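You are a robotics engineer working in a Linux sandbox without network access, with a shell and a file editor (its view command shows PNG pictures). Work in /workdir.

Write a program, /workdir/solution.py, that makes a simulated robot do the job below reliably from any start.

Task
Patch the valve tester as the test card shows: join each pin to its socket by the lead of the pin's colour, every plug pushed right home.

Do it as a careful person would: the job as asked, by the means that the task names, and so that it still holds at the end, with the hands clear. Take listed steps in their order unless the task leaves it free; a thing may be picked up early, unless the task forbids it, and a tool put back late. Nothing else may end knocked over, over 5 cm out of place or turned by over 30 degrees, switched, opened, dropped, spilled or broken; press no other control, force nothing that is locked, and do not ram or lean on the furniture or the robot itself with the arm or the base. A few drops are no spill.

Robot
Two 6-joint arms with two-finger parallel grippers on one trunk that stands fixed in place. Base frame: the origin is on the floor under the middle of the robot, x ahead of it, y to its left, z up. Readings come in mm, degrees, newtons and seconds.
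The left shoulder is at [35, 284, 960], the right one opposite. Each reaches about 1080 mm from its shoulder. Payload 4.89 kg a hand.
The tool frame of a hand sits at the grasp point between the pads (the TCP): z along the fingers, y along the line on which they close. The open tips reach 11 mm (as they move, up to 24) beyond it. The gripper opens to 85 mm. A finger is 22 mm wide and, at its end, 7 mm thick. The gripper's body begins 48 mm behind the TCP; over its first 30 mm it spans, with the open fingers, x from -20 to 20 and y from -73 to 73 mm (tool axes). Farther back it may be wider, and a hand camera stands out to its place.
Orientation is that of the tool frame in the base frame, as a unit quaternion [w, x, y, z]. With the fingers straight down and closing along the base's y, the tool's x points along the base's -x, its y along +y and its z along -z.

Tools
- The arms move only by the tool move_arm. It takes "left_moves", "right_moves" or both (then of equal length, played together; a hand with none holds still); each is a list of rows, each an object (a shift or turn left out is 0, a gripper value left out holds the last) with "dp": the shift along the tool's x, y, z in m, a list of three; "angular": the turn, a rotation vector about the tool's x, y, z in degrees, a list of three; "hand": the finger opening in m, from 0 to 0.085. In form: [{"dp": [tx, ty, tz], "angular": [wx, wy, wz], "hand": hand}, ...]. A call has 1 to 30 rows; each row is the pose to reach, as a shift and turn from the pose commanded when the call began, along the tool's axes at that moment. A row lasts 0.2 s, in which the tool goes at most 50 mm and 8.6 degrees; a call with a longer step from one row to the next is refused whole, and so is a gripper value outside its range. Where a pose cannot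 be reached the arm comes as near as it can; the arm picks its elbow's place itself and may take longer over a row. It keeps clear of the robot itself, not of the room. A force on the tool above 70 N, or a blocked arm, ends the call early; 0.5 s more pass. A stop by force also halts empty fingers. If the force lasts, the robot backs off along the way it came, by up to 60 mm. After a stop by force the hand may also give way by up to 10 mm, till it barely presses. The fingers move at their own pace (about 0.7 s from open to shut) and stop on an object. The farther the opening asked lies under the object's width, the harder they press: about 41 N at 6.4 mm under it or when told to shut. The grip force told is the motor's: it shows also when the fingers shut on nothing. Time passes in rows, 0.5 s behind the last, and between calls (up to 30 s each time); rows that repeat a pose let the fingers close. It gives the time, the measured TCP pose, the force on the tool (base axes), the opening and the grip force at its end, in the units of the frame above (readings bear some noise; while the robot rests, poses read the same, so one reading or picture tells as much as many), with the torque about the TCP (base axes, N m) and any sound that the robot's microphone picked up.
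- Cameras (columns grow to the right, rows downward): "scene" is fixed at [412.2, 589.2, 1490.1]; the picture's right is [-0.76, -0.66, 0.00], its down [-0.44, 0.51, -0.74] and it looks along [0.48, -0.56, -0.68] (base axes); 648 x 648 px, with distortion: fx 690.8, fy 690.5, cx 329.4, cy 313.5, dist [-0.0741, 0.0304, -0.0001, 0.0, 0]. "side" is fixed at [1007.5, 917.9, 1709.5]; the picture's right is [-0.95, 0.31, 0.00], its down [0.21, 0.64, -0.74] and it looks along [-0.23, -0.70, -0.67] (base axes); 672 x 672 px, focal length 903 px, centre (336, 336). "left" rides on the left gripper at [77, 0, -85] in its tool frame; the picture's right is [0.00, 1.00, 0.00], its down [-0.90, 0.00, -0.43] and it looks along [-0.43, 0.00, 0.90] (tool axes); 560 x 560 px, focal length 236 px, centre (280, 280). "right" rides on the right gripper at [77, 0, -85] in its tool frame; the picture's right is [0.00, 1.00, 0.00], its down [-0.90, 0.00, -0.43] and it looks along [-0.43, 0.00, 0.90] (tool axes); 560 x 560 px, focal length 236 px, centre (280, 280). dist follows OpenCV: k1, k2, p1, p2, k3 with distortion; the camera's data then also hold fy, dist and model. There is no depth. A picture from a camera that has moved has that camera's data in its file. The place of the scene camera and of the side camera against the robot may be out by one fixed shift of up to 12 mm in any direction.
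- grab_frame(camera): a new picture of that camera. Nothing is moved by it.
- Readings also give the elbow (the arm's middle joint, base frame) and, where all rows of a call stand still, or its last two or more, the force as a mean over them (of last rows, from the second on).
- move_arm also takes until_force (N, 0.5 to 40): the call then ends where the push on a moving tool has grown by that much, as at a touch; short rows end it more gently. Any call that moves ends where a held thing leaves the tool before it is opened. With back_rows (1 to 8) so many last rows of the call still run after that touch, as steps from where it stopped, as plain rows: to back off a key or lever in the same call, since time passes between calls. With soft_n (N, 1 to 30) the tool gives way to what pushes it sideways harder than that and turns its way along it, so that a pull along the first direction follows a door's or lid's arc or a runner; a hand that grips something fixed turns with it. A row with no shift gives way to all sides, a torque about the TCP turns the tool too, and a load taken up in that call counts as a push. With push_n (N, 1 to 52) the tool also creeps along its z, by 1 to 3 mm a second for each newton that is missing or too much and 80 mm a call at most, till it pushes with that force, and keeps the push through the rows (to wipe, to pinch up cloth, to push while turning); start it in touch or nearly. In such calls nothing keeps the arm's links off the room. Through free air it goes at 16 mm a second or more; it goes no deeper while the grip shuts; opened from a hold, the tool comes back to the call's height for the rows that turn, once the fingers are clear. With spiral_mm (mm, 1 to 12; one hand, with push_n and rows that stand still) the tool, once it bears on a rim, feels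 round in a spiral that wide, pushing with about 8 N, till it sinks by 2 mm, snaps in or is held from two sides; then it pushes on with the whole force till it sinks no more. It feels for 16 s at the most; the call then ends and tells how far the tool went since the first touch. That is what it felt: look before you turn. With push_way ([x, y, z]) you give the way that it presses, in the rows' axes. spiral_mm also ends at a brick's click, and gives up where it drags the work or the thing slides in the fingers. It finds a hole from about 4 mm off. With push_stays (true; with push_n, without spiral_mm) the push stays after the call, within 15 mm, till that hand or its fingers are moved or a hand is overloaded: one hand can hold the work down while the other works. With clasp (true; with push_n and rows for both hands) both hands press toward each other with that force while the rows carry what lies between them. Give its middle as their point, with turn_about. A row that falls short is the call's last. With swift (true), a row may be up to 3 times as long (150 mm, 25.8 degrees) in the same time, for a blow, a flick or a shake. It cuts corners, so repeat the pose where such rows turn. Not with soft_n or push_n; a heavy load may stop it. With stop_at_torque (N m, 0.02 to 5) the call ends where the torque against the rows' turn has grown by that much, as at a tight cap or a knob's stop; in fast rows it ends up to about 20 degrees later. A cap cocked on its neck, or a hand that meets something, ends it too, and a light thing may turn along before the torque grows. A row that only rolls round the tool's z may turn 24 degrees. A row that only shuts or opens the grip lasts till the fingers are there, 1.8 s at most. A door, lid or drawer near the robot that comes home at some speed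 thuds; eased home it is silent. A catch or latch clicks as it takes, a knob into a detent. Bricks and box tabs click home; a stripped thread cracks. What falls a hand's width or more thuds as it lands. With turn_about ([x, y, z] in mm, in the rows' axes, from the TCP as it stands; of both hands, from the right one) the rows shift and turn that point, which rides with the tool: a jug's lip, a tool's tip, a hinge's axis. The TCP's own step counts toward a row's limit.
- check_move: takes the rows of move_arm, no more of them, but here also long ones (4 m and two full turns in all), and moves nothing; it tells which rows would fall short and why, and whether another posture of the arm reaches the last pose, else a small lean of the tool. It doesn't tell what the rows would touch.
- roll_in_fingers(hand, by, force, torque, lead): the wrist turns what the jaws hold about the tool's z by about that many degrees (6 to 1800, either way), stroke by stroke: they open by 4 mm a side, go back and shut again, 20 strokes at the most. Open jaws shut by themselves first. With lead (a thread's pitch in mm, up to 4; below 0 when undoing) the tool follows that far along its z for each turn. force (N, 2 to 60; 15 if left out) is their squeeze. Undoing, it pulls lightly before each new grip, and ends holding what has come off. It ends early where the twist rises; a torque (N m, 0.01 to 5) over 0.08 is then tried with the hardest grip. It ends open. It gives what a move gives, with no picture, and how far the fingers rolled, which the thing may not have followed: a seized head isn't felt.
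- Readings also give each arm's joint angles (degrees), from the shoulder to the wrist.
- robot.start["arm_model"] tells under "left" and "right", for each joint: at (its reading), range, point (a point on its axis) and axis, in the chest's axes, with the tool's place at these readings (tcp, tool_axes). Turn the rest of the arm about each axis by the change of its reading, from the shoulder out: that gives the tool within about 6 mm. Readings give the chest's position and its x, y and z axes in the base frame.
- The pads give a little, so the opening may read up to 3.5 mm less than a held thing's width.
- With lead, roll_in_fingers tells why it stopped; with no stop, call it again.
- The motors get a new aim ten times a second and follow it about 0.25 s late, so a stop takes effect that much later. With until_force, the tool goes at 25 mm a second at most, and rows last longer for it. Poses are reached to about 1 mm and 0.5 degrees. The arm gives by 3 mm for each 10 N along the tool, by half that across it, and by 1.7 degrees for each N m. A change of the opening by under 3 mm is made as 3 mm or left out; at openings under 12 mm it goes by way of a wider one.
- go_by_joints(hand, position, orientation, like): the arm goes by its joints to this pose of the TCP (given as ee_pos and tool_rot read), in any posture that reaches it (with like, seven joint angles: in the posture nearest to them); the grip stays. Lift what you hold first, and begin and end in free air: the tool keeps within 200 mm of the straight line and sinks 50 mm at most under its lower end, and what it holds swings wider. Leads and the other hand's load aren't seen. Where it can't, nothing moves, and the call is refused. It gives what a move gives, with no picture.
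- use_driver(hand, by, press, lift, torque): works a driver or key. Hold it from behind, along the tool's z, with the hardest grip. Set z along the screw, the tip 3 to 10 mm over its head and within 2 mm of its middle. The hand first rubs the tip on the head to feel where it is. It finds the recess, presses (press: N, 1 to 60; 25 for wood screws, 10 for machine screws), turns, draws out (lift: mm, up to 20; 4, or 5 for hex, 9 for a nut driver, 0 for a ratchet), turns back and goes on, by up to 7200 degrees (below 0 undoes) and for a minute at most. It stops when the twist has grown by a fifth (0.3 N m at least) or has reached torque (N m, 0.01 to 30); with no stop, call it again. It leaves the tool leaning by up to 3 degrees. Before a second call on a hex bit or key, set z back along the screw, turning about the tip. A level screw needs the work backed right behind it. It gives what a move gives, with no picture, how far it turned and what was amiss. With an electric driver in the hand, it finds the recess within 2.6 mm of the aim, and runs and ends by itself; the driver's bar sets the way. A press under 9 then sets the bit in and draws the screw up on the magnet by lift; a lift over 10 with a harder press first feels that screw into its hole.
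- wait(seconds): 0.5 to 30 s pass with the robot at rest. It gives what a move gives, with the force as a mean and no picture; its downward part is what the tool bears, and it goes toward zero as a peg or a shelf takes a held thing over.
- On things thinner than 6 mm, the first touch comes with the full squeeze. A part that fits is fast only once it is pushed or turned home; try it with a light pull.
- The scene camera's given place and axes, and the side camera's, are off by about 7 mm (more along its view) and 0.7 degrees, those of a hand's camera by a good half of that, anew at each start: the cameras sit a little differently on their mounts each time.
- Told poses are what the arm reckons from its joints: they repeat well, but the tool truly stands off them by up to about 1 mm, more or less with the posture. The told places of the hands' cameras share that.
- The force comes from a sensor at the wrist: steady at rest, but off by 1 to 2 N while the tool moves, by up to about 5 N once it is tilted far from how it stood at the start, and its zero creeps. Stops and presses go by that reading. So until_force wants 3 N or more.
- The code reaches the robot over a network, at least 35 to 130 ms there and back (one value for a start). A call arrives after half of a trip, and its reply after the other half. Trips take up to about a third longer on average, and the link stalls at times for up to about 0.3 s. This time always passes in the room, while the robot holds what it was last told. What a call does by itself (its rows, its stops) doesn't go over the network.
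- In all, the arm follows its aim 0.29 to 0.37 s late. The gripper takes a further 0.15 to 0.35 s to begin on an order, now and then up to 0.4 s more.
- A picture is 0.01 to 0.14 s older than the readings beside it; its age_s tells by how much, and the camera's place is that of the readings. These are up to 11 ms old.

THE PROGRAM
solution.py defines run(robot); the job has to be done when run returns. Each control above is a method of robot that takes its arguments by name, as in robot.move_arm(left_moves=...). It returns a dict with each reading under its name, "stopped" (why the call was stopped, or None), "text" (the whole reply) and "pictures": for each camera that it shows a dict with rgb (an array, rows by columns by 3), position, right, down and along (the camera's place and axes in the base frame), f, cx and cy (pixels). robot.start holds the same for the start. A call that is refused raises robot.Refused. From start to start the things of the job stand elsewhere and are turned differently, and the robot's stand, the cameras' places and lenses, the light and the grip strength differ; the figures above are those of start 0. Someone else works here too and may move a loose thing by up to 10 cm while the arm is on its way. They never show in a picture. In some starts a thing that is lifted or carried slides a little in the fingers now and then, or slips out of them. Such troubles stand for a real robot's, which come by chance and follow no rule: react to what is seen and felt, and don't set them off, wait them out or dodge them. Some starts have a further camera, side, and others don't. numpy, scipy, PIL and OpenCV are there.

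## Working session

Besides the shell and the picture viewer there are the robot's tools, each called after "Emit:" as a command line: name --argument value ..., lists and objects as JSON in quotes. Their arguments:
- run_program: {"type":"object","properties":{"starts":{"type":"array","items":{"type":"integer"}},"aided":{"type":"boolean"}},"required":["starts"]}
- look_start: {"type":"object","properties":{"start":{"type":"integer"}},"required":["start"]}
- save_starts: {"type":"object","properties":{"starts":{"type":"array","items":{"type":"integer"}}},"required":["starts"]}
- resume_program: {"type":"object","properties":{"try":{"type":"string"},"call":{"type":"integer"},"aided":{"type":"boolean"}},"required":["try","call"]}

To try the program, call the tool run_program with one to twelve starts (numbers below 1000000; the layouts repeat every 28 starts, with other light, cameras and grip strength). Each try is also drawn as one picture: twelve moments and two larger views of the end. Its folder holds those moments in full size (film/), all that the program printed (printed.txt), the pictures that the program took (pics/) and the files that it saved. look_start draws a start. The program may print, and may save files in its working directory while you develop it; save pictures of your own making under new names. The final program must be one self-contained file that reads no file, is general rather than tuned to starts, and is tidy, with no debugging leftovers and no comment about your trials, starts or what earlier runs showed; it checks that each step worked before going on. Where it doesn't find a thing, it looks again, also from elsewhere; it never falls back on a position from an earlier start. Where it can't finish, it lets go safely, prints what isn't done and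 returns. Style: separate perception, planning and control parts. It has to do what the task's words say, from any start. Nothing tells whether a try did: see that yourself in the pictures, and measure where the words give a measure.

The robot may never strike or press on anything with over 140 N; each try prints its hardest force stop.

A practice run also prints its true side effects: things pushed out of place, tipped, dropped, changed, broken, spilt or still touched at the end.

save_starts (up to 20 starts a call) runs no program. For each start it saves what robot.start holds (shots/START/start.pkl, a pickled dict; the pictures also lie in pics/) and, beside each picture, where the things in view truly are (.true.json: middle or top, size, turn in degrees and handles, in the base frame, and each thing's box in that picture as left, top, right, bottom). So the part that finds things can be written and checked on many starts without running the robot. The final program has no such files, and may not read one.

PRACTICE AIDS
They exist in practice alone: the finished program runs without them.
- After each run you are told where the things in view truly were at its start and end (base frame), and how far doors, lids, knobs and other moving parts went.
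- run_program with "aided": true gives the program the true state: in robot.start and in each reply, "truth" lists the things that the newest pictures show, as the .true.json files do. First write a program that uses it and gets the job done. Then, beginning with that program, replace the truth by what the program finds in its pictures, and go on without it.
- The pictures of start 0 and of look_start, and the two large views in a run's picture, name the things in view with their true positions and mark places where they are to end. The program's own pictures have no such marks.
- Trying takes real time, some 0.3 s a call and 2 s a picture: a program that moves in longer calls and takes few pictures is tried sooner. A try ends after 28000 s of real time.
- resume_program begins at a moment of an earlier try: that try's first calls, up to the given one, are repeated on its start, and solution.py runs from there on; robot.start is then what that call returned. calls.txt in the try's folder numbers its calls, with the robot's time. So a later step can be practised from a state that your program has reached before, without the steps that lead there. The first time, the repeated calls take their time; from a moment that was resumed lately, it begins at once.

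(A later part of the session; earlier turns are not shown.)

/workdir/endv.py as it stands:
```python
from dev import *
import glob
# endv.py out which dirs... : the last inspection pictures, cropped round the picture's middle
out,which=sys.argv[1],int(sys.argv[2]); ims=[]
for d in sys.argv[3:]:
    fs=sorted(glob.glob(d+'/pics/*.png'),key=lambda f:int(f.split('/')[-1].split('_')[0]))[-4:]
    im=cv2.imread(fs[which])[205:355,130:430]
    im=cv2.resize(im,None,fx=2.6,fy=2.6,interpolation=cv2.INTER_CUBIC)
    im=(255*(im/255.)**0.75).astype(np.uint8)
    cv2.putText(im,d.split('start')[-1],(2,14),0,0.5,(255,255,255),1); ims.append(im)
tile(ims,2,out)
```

View /workdir/v/a.png

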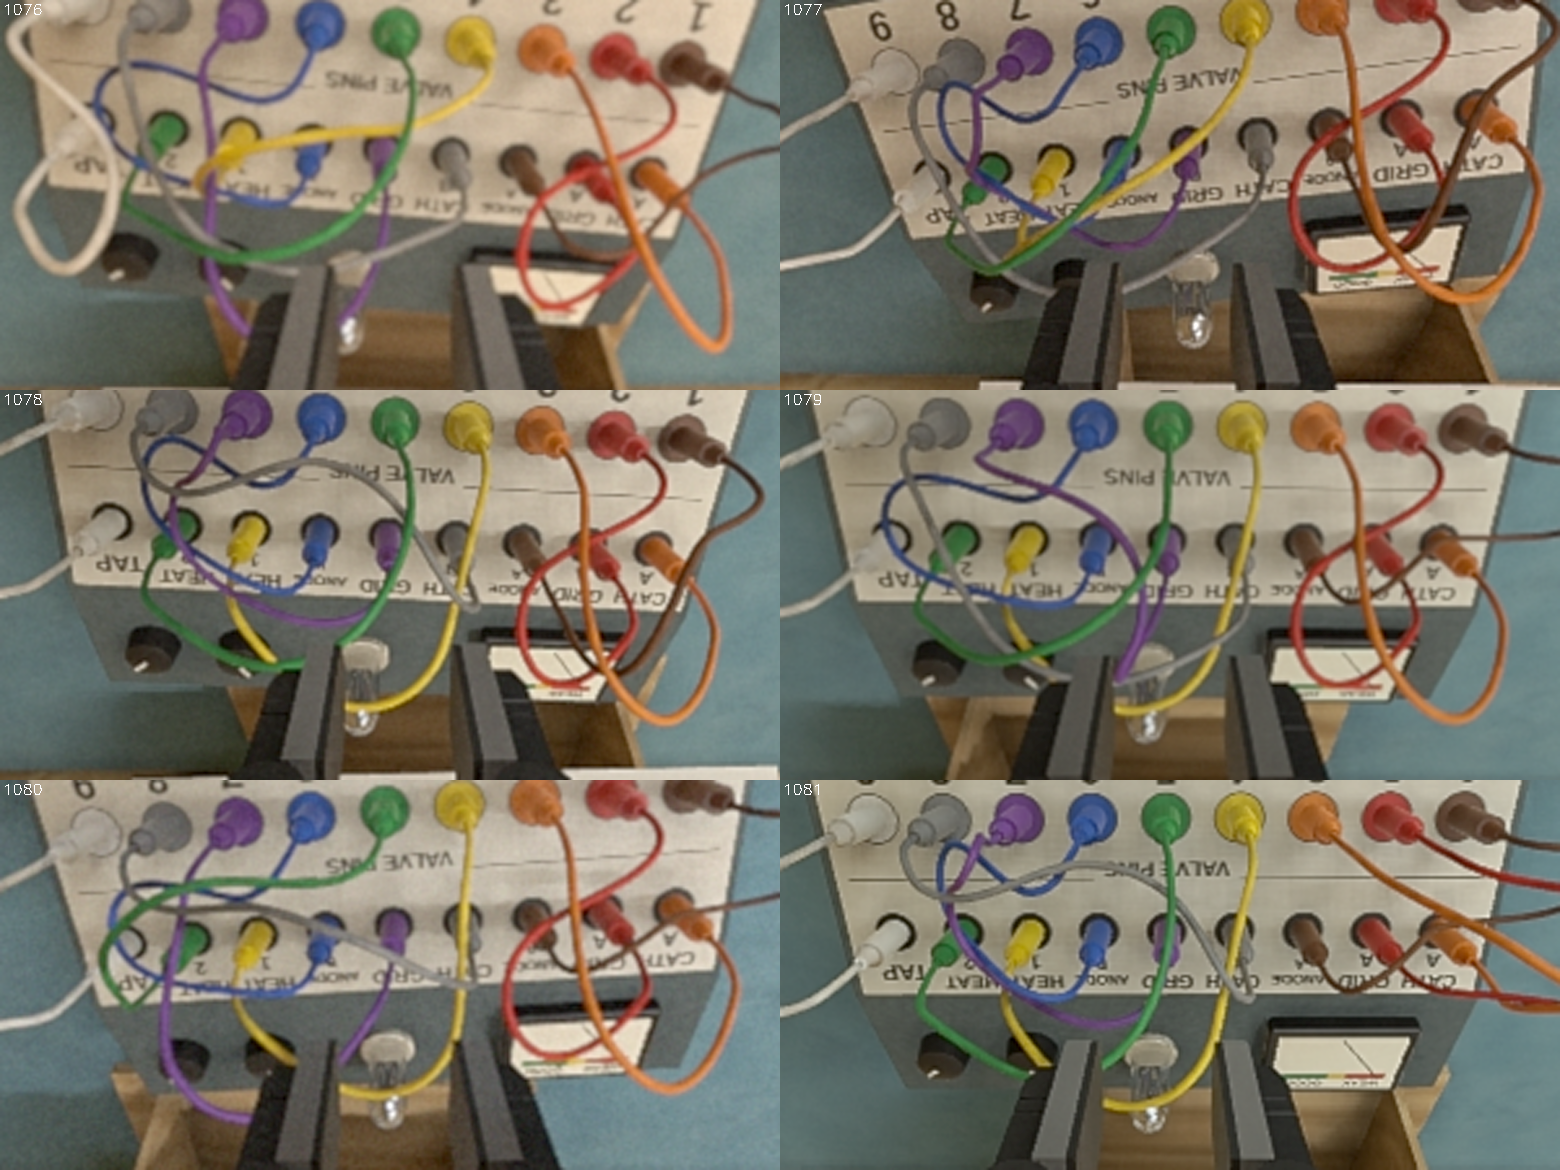

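View /workdir/v/b.png

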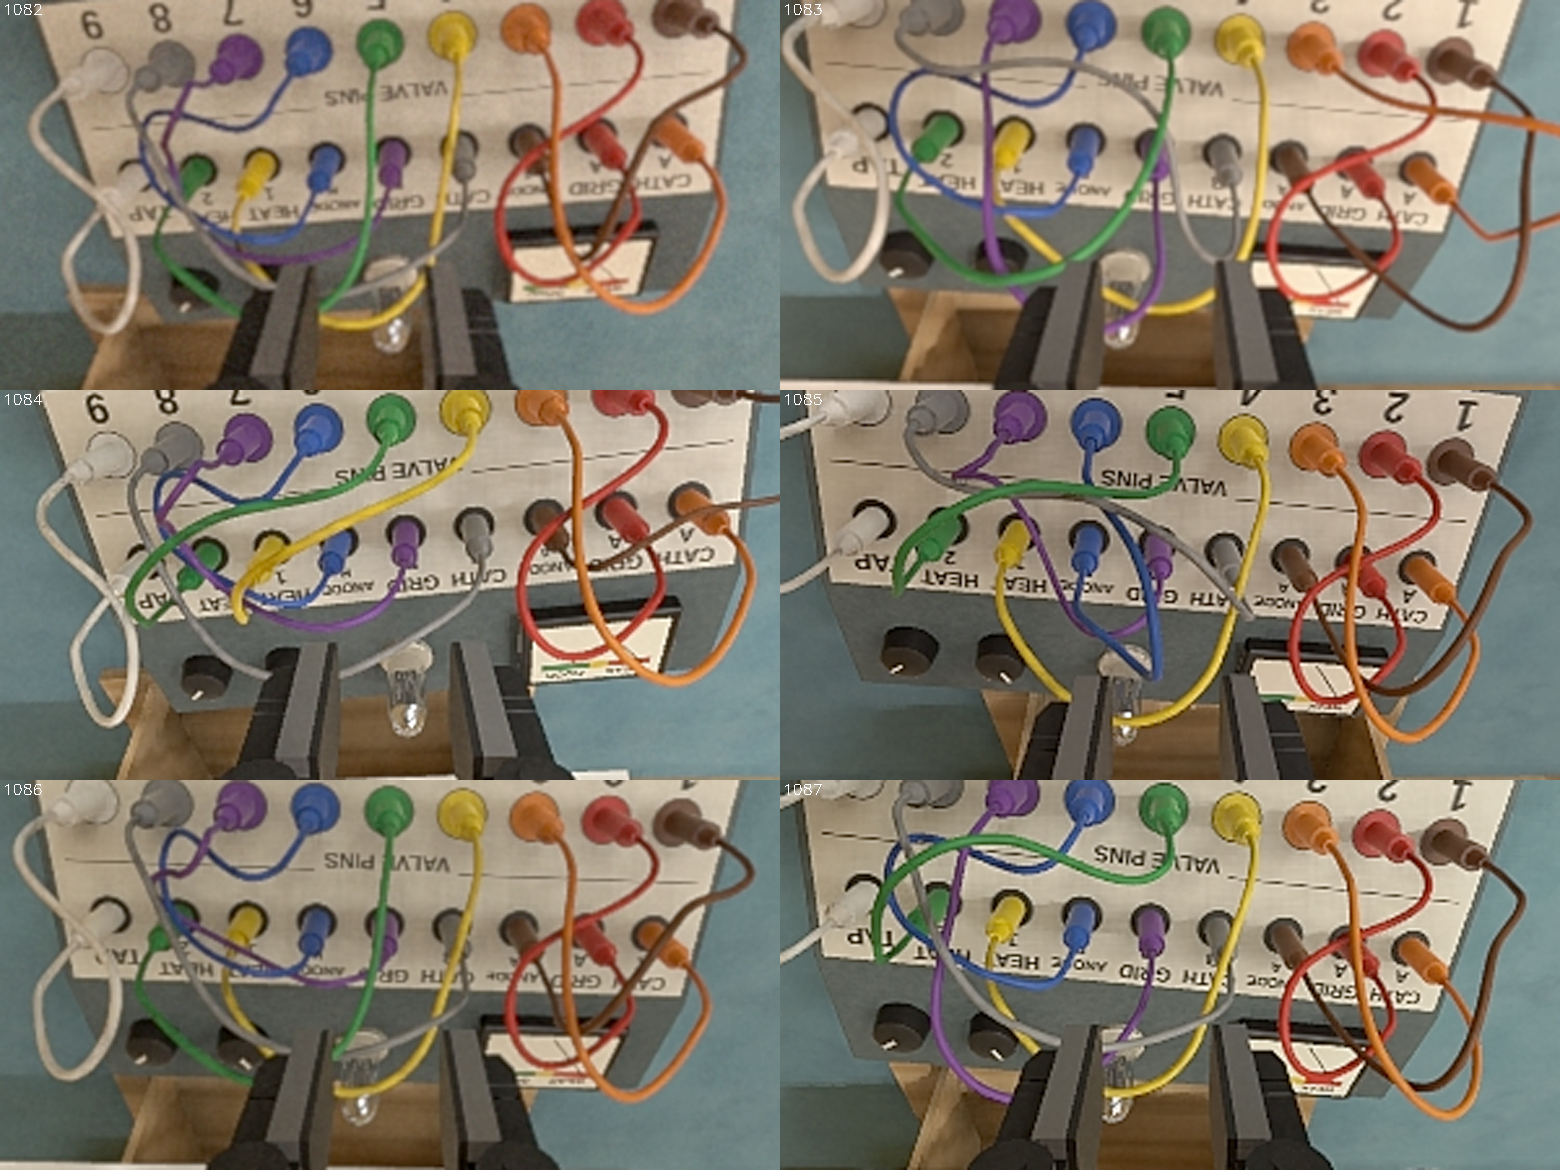

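Emit:
run_program --starts '[1088,1089,1090,1091]'

```text
start 1088: the program ran to its end; ended at 1725 s after 669 calls; force stops 0; side effects: none; picture: runs/034_start1088/film.png
truly, at the start (base frame, mm): brown test lead middle [627.0, 297.0, 743.0]; brown test plug middle [642.0, 212.0, 746.0], turned 21.0 degrees; brown test plug middle [674.0, 224.0, 746.0], turned 21.0 degrees; red test lead middle [728.0, -221.0, 743.0]; red test plug middle [687.0, -146.0, 746.0], turned -3.0 degrees; red test plug middle [721.0, -147.0, 746.0], turned -3.0 degrees; orange test lead middle [876.0, 312.0, 743.0]; orange test plug middle [867.0, 226.0, 746.0], turned 5.0 degrees; orange test plug middle [900.0, 229.0, 746.0], turned 5.0 degrees; yellow test lead middle [690.0, -376.0, 743.0]; yellow test plug middle [651.0, -298.0, 746.0], turned 15.0 degrees; yellow test plug middle [684.0, -289.0, 746.0], turned 15.0 degrees; green test lead middle [753.0, 317.0, 743.0]; green test plug middle [729.0, 234.0, 746.0], turned -5.0 degrees; green test plug middle [762.0, 231.0, 746.0], turned -5.0 degrees; blue test lead middle [888.0, -363.0, 743.0]
truly, at the end (base frame, mm): brown test lead middle [802.0, 62.0, 880.0]; brown test plug middle [853.0, 35.0, 811.0], turned 164.0 degrees; brown test plug middle [798.0, 101.0, 792.0], turned -168.0 degrees; red test lead middle [821.0, 55.0, 875.0]; red test plug middle [799.0, 67.0, 792.0], turned 67.0 degrees; red test plug middle [852.0, 69.0, 811.0], turned -32.0 degrees; orange test lead middle [812.0, 59.0, 881.0]; orange test plug middle [851.0, 103.0, 811.0], turned 172.0 degrees; orange test plug middle [801.0, 33.0, 792.0], turned -179.0 degrees; yellow test lead middle [799.0, -64.0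, 871.0]; yellow test plug middle [802.0, -1.0, 792.0], turned -66.0 degrees; yellow test plug middle [859.0, -101.0, 811.0], turned 138.0 degrees; green test lead middle [813.0, -78.0, 878.0]; green test plug middle [803.0, -35.0, 792.0], turned -112.0 degrees; green test plug middle [860.0, -135.0, 811.0], turned -101.0 degrees; blue test lead middle [813.0, -98.0, 854.0]
grey lead: the lead is not where it was
All nine leads are patched.

start 1089: the program ran to its end; ended at 1712 s after 655 calls; force stops 0; side effects: none; picture: runs/034_start1089/film.png
truly, at the start (base frame, mm): brown test lead middle [742.0, 202.0, 745.0]; brown test plug middle [702.0, 129.0, 746.0], turned -23.0 degrees; brown test plug middle [733.0, 115.0, 746.0], turned -23.0 degrees; red test lead middle [860.0, -322.0, 743.0]; red test plug middle [845.0, -236.0, 746.0], turned -1.0 degrees; red test plug middle [879.0, -237.0, 746.0], turned -1.0 degrees; orange test lead middle [932.0, 292.0, 743.0]; orange test plug middle [915.0, 206.0, 746.0], turned 0.0 degrees; orange test plug middle [949.0, 206.0, 746.0], turned 0.0 degrees; yellow test lead middle [686.0, -248.0, 743.0]; yellow test plug middle [686.0, -161.0, 746.0], turned -11.0 degrees; yellow test plug middle [719.0, -168.0, 746.0], turned -11.0 degrees; green test lead middle [708.0, 289.0, 743.0]; green test plug middle [690.0, 204.0, 746.0], turned -1.0 degrees; green test plug middle [724.0, 203.0, 746.0], turned -1.0 degrees; blue test lead middle [1043.0, -320.0, 743.0]
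truly, at the end (base frame, mm): brown test lead middle [826.0, 84.0, 876.0]; brown test plug middle [874.0, 57.0, 811.0], turned 164.0 degrees; brown test plug middle [825.0, 128.0, 792.0], turned -152.0 degrees; red test lead middle [833.0, 72.0, 876.0]; red test plug middle [823.0, 94.0, 792.0], turned 27.0 degrees; red test plug middle [875.0, 91.0, 811.0], turned -90.0 degrees; orange test lead middle [811.0, 102.0, 870.0]; orange test plug middle [821.0, 60.0, 792.0], turned -116.0 degrees; orange test plug middle [877.0, 125.0, 811.0], turned 133.0 degrees; yellow test lead middle [843.0, -18.0, 872.0]; yellow test plug middle [867.0, -79.0, 811.0], turned 98.0 degrees; yellow test plug middle [819.0, 26.0, 792.0], turned -22.0 degrees; green test lead middle [827.0, -53.0, 879.0]; green test plug middle [818.0, -8.0, 792.0], turned -116.0 degrees; green test plug middle [865.0, -113.0, 811.0], turned -107.0 degrees; blue test lead middle [822.0, -70.0, 852.0]
All nine leads are patched.

start 1090: the program ran to its end; ended at 1693 s after 648 calls; force stops 0; side effects: none; picture: runs/034_start1090/film.png
truly, at the start (base frame, mm): brown test lead middle [670.0, 293.0, 743.0]; brown test plug middle [656.0, 207.0, 746.0], turned 2.0 degrees; brown test plug middle [690.0, 208.0, 746.0], turned 2.0 degrees; red test lead middle [814.0, -360.0, 743.0]; red test plug middle [799.0, -274.0, 746.0], turned -1.0 degrees; red test plug middle [833.0, -275.0, 746.0], turned -1.0 degrees; orange test lead middle [882.0, 292.0, 743.0]; orange test plug middle [865.0, 206.0, 746.0], turned 0.0 degrees; orange test plug middle [899.0, 206.0, 746.0], turned 0.0 degrees; yellow test lead middle [641.0, -365.0, 743.0]; yellow test plug middle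 [633.0, -278.0, 746.0], turned -7.0 degrees; yellow test plug middle [667.0, -282.0, 746.0], turned -6.0 degrees; green test lead middle [751.0, 293.0, 743.0]; green test plug middle [728.0, 209.0, 746.0], turned -4.0 degrees; green test plug middle [762.0, 206.0, 746.0], turned -4.0 degrees; blue test lead middle [881.0, -367.0, 743.0]
truly, at the end (base frame, mm): brown test lead middle [747.0, 92.0, 845.0]; brown test plug middle [731.0, 103.0, 792.0], turned -102.0 degrees; brown test plug middle [789.0, 39.0, 811.0], turned 104.0 degrees; red test lead middle [747.0, 45.0, 872.0]; red test plug middle [734.0, 70.0, 792.0], turned 30.0 degrees; red test plug middle [786.0, 73.0, 811.0], turned -62.0 degrees; orange test lead middle [748.0, 59.0, 881.0]; orange test plug middle [784.0, 107.0, 811.0], turned 137.0 degrees; orange test plug middle [736.0, 36.0, 792.0], turned -177.0 degrees; yellow test lead middle [771.0, -40.0, 872.0]; yellow test plug middle [798.0, -96.0, 811.0], turned 93.0 degrees; yellow test plug middle [738.0, 2.0, 792.0], turned 34.0 degrees; green test lead middle [736.0, -90.0, 871.0]; green test plug middle [800.0, -130.0, 811.0], turned -38.0 degrees; green test plug middle [741.0, -32.0, 792.0], turned 179.0 degrees; blue test lead middle [740.0, -56.0, 880.0]
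All nine leads are patched.

start 1091: the program ran to its end; ended at 1786 s after 681 calls; force stops 0; side effects: none; picture: runs/034_start1091/film.png
truly, at the start (base frame, mm): brown test lead middle [697.0, 161.0, 743.0]; brown test plug middle [687.0, 74.0, 746.0], turned 4.0 degrees; brown test plug middle [721.0, 77.0, 746.0], turned 4.0 degrees; red test lead middle [870.0, -491.0, 743.0]; red test plug middle [847.0, -406.0, 746.0], turned 4.0 degrees; red test plug middle [881.0, -404.0, 746.0], turned 4.0 degrees; orange test lead middle [932.0, 142.0, 743.0]; orange test plug middle [915.0, 56.0, 746.0], turned 0.0 degrees; orange test plug middle [949.0, 56.0, 746.0], turned 0.0 degrees; yellow test lead middle [684.0, -394.0, 743.0]; yellow test plug middle [701.0, -309.0, 746.0], turned -23.0 degrees; yellow test plug middle [733.0, -322.0, 746.0], turned -23.0 degrees; green test lead middle [776.0, 175.0, 743.0]; green test plug middle [764.0, 89.0, 746.0], turned 4.0 degrees; green test plug middle [798.0, 91.0, 746.0], turned 4.0 degrees; blue test lead middle [933.0, -500.0, 743.0]
truly, at the end (base frame, mm): brown test lead middle [822.0, -92.0, 878.0]; brown test plug middle [876.0, -110.0, 811.0], turned 154.0 degrees; brown test plug middle [815.0, -49.0, 792.0], turned -158.0 degrees; red test lead middle [832.0, -104.0, 875.0]; red test plug middle [820.0, -83.0, 792.0], turned 25.0 degrees; red test plug middle [872.0, -76.0, 811.0], turned -57.0 degrees; orange test lead middle [813.0, -81.0, 878.0]; orange test plug middle [824.0, -116.0, 792.0], turned -104.0 degrees; orange test plug middle [868.0, -42.0, 811.0], turned 126.0 degrees; yellow test lead middle [846.0, -186.0, 859.0]; yellow test plug middle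 [894.0, -244.0, 811.0], turned 101.0 degrees; yellow test plug middle [829.0, -150.0, 792.0], turned 25.0 degrees; green test lead middle [861.0, -221.0, 874.0]; green test plug middle [833.0, -184.0, 792.0], turned -148.0 degrees; green test plug middle [899.0, -278.0, 811.0], turned -96.0 degrees; blue test lead middle [850.0, -241.0, 851.0]
green lead: no plug hangs from the hand
All nine leads are patched.
```

```bash
cd /workdir && cmp solution.py old/solution_032.py && echo same; python endv.py v/a.png 0 runs/034_start10{88,89,90,91}; for s in 1088 1091; do echo == $s; cat runs/034_start$s/printed.txt; ls runs/034_start$s; ls runs/034_start$s/pics | grep png | wc -l; done; head -5 runs/034_start1088/calls.txt; cat show.py; grep -ciE "thud|pop" runs/03[234]_start*/calls.txt | grep -v ":0"
```

```text
same
== 1088
grey lead: the lead is not where it was
All nine leads are patched.
calls.txt
film
film.png
pics
printed.txt
solution.py
173
== 1091
green lead: no plug hangs from the hand
All nine leads are patched.
calls.txt
film
film.png
pics
printed.txt
solution.py
170
1 2.6 s move_arm
2 5.6 s move_arm
3 5.6 s grab_frame
4 7.8 s move_arm
5 7.9 s grab_frame
from dev import *
out,cols,size=sys.argv[1],int(sys.argv[2]),int(sys.argv[3]); ims=[]
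for f in [f for f in sys.argv[4:] if '_touch' not in f]:
    im=bgr(V(f).rgb) if f.endswith('pkl') else cv2.imread(f)
    im=cv2.resize(im,(size,size),interpolation=cv2.INTER_CUBIC if size>im.shape[0] else cv2.INTER_AREA)
    cv2.putText(im,f.split('start')[-1][:-4],(4,14),0,0.45,(255,255,255),1); ims.append(im)
tile(ims,cols,out)
```

View /workdir/v/a.png

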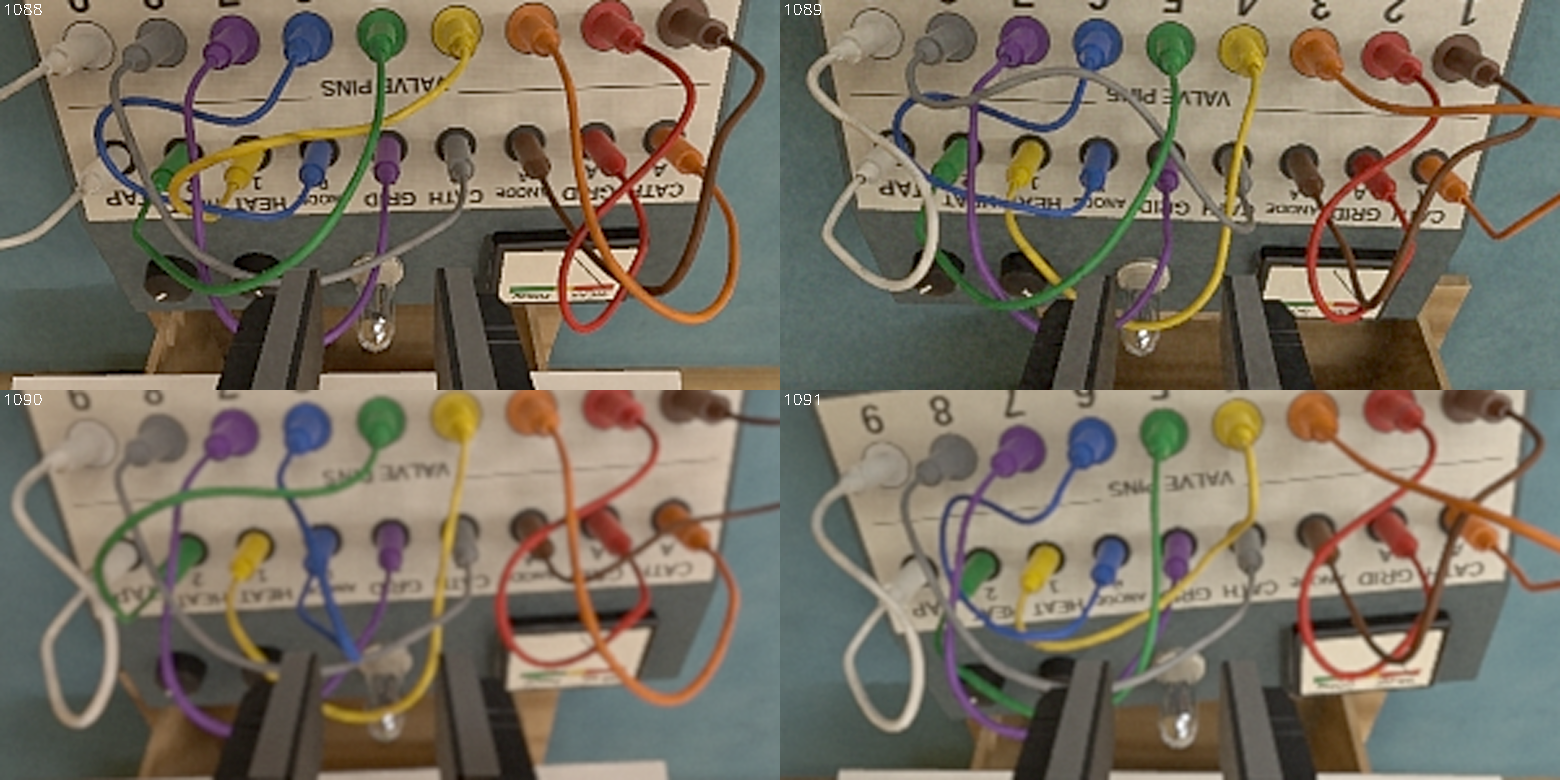

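```bash
cd /workdir && for s in 1088 1091; do echo == $s; ls runs/034_start$s/pics | grep png | sed 's/.png//' | tr '\n' ' '; echo; grep -n wait runs/034_start$s/calls.txt | cut -d: -f2 | tr '\n' ';'; echo; done
```

```text
== 1088
000_left 000_right 000_scene 000_side 004_left 006_left 008_left 011_left 013_left 016_left 020_right 022_right 024_right 027_right 029_right 032_right 036_left 038_left 041_left 045_right 047_right 049_right 052_right 056_left 059_left 061_left 065_right 067_right 071_right 088_left 090_left 093_left 096_left 104_right 106_right 108_right 111_right 114_right 117_left 121_left 132_right 135_right 138_right 149_left 164_right 166_right 168_right 171_right 178_left 180_left 182_left 186_left 189_right 192_left 195_left 205_right 209_right 212_right 221_right 235_left 237_left 239_left 242_left 249_right 251_right 253_right 257_right 260_left 263_right 266_right 276_left 279_left 282_left 291_left 294_left 296_left 298_left 300_left 303_right 307_right 322_left 324_left 326_left 331_left 338_right 340_right 342_right 346_right 348_right 352_left 355_left 364_right 367_right 370_right 380_left 396_right 398_right 400_right 403_right 410_left 412_left 414_left 417_left 419_right 422_left 425_left 435_right 438_right 441_right 450_right 463_left 465_left 467_left 471_left 477_right 479_right 481_right 484_right 486_right 490_left 493_left 502_right 505_right 508_right 518_left 531_right 533_right 535_right 538_right 545_left 547_left 549_left 552_left 554_right 557_left 560_left 570_right 573_right 576_right 585_left 600_right 602_right 604_right 607_right 613_left 615_left 617_left 620_left 622_left 626_right 629_right 638_left 641_left 644_left 652_left 666_right 668_right 670_right 675_right 681_left 683_left 685_left 688_left 691_left 694_right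 697_right 706_left 709_left 712_left 720_left 722_left 725_right 727_right 
68 154.1 s wait;81 185.5 s wait;133 329.1 s wait;146 360.8 s wait;197 498.8 s wait;210 530.2 s wait;251 632.7 s wait;278 707.1 s wait;293 741.1 s wait;348 884.2 s wait;361 918.8 s wait;412 1061.3 s wait;425 1093.5 s wait;477 1234.2 s wait;490 1265.2 s wait;543 1402.6 s wait;556 1436.5 s wait;607 1575.8 s wait;622 1612.1 s wait;
== 1091
000_left 000_right 000_scene 000_side 003_left 006_left 008_left 012_right 015_right 017_right 020_right 022_right 025_right 029_left 032_left 034_left 038_right 041_right 044_right 063_left 066_left 068_left 071_left 079_right 081_right 083_right 088_right 091_right 094_left 098_left 109_right 112_right 116_right 125_right 142_left 144_left 146_left 149_left 156_right 158_right 160_right 166_right 169_left 172_right 175_right 190_left 193_left 196_left 205_left 220_right 222_right 224_right 227_right 234_left 236_left 239_left 241_left 245_left 247_left 251_left 253_left 256_left 259_left 261_left 264_left 266_left 270_right 273_right 282_left 286_left 289_left 297_left 313_right 315_right 317_right 320_right 326_left 329_left 331_left 334_left 336_left 339_right 343_right 352_left 355_left 358_left 368_right 371_right 379_right 382_right 385_right 394_left 409_right 411_right 413_right 416_right 423_left 425_left 427_left 431_left 433_right 436_left 440_left 449_right 452_right 455_right 464_right 477_left 479_left 481_left 485_left 491_right 493_right 495_right 498_right 500_right 504_left 507_left 516_right 519_right 522_right 532_left 545_right 547_right 549_right 552_right 559_left 561_left 563_left 566_left 568_right 571_left 574_left 584_right 587_right 590_right 599_right 613_left 615_left 617_left 620_left 626_right 628_right 630_right 633_right 635_right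 638_left 642_left 651_right 654_right 657_right 666_left 680_right 682_right 684_right 687_right 693_left 695_left 697_left 700_left 702_right 705_left 709_left 718_right 721_right 724_right 733_left 735_left 738_right 740_right 
47 118.8 s wait;60 150.4 s wait;113 297.1 s wait;126 328.4 s wait;183 475.8 s wait;196 507.4 s wait;201 517.3 s wait;206 528.5 s wait;210 533.2 s wait;212 540.6 s wait;217 550.6 s wait;269 692.9 s wait;282 727.5 s wait;360 933.2 s wait;373 967.5 s wait;425 1110.6 s wait;438 1143.4 s wait;490 1285.4 s wait;503 1320.1 s wait;555 1468.4 s wait;568 1500.2 s wait;620 1639.3 s wait;633 1673.3 s wait;
```

```bash
cd /workdir && p=runs/034_start1091/pics; python show.py v/a.png 4 400 $p/{224_right,227_right,234_left,236_left,239_left,241_left,245_left,247_left,251_left,253_left,256_left,259_left}.png; p=runs/034_start1088/pics; python show.py v/b.png 4 400 $p/{049_right,052_right,291_left,294_left,296_left,298_left,300_left,303_right}.png
```

```text
(no output)
```

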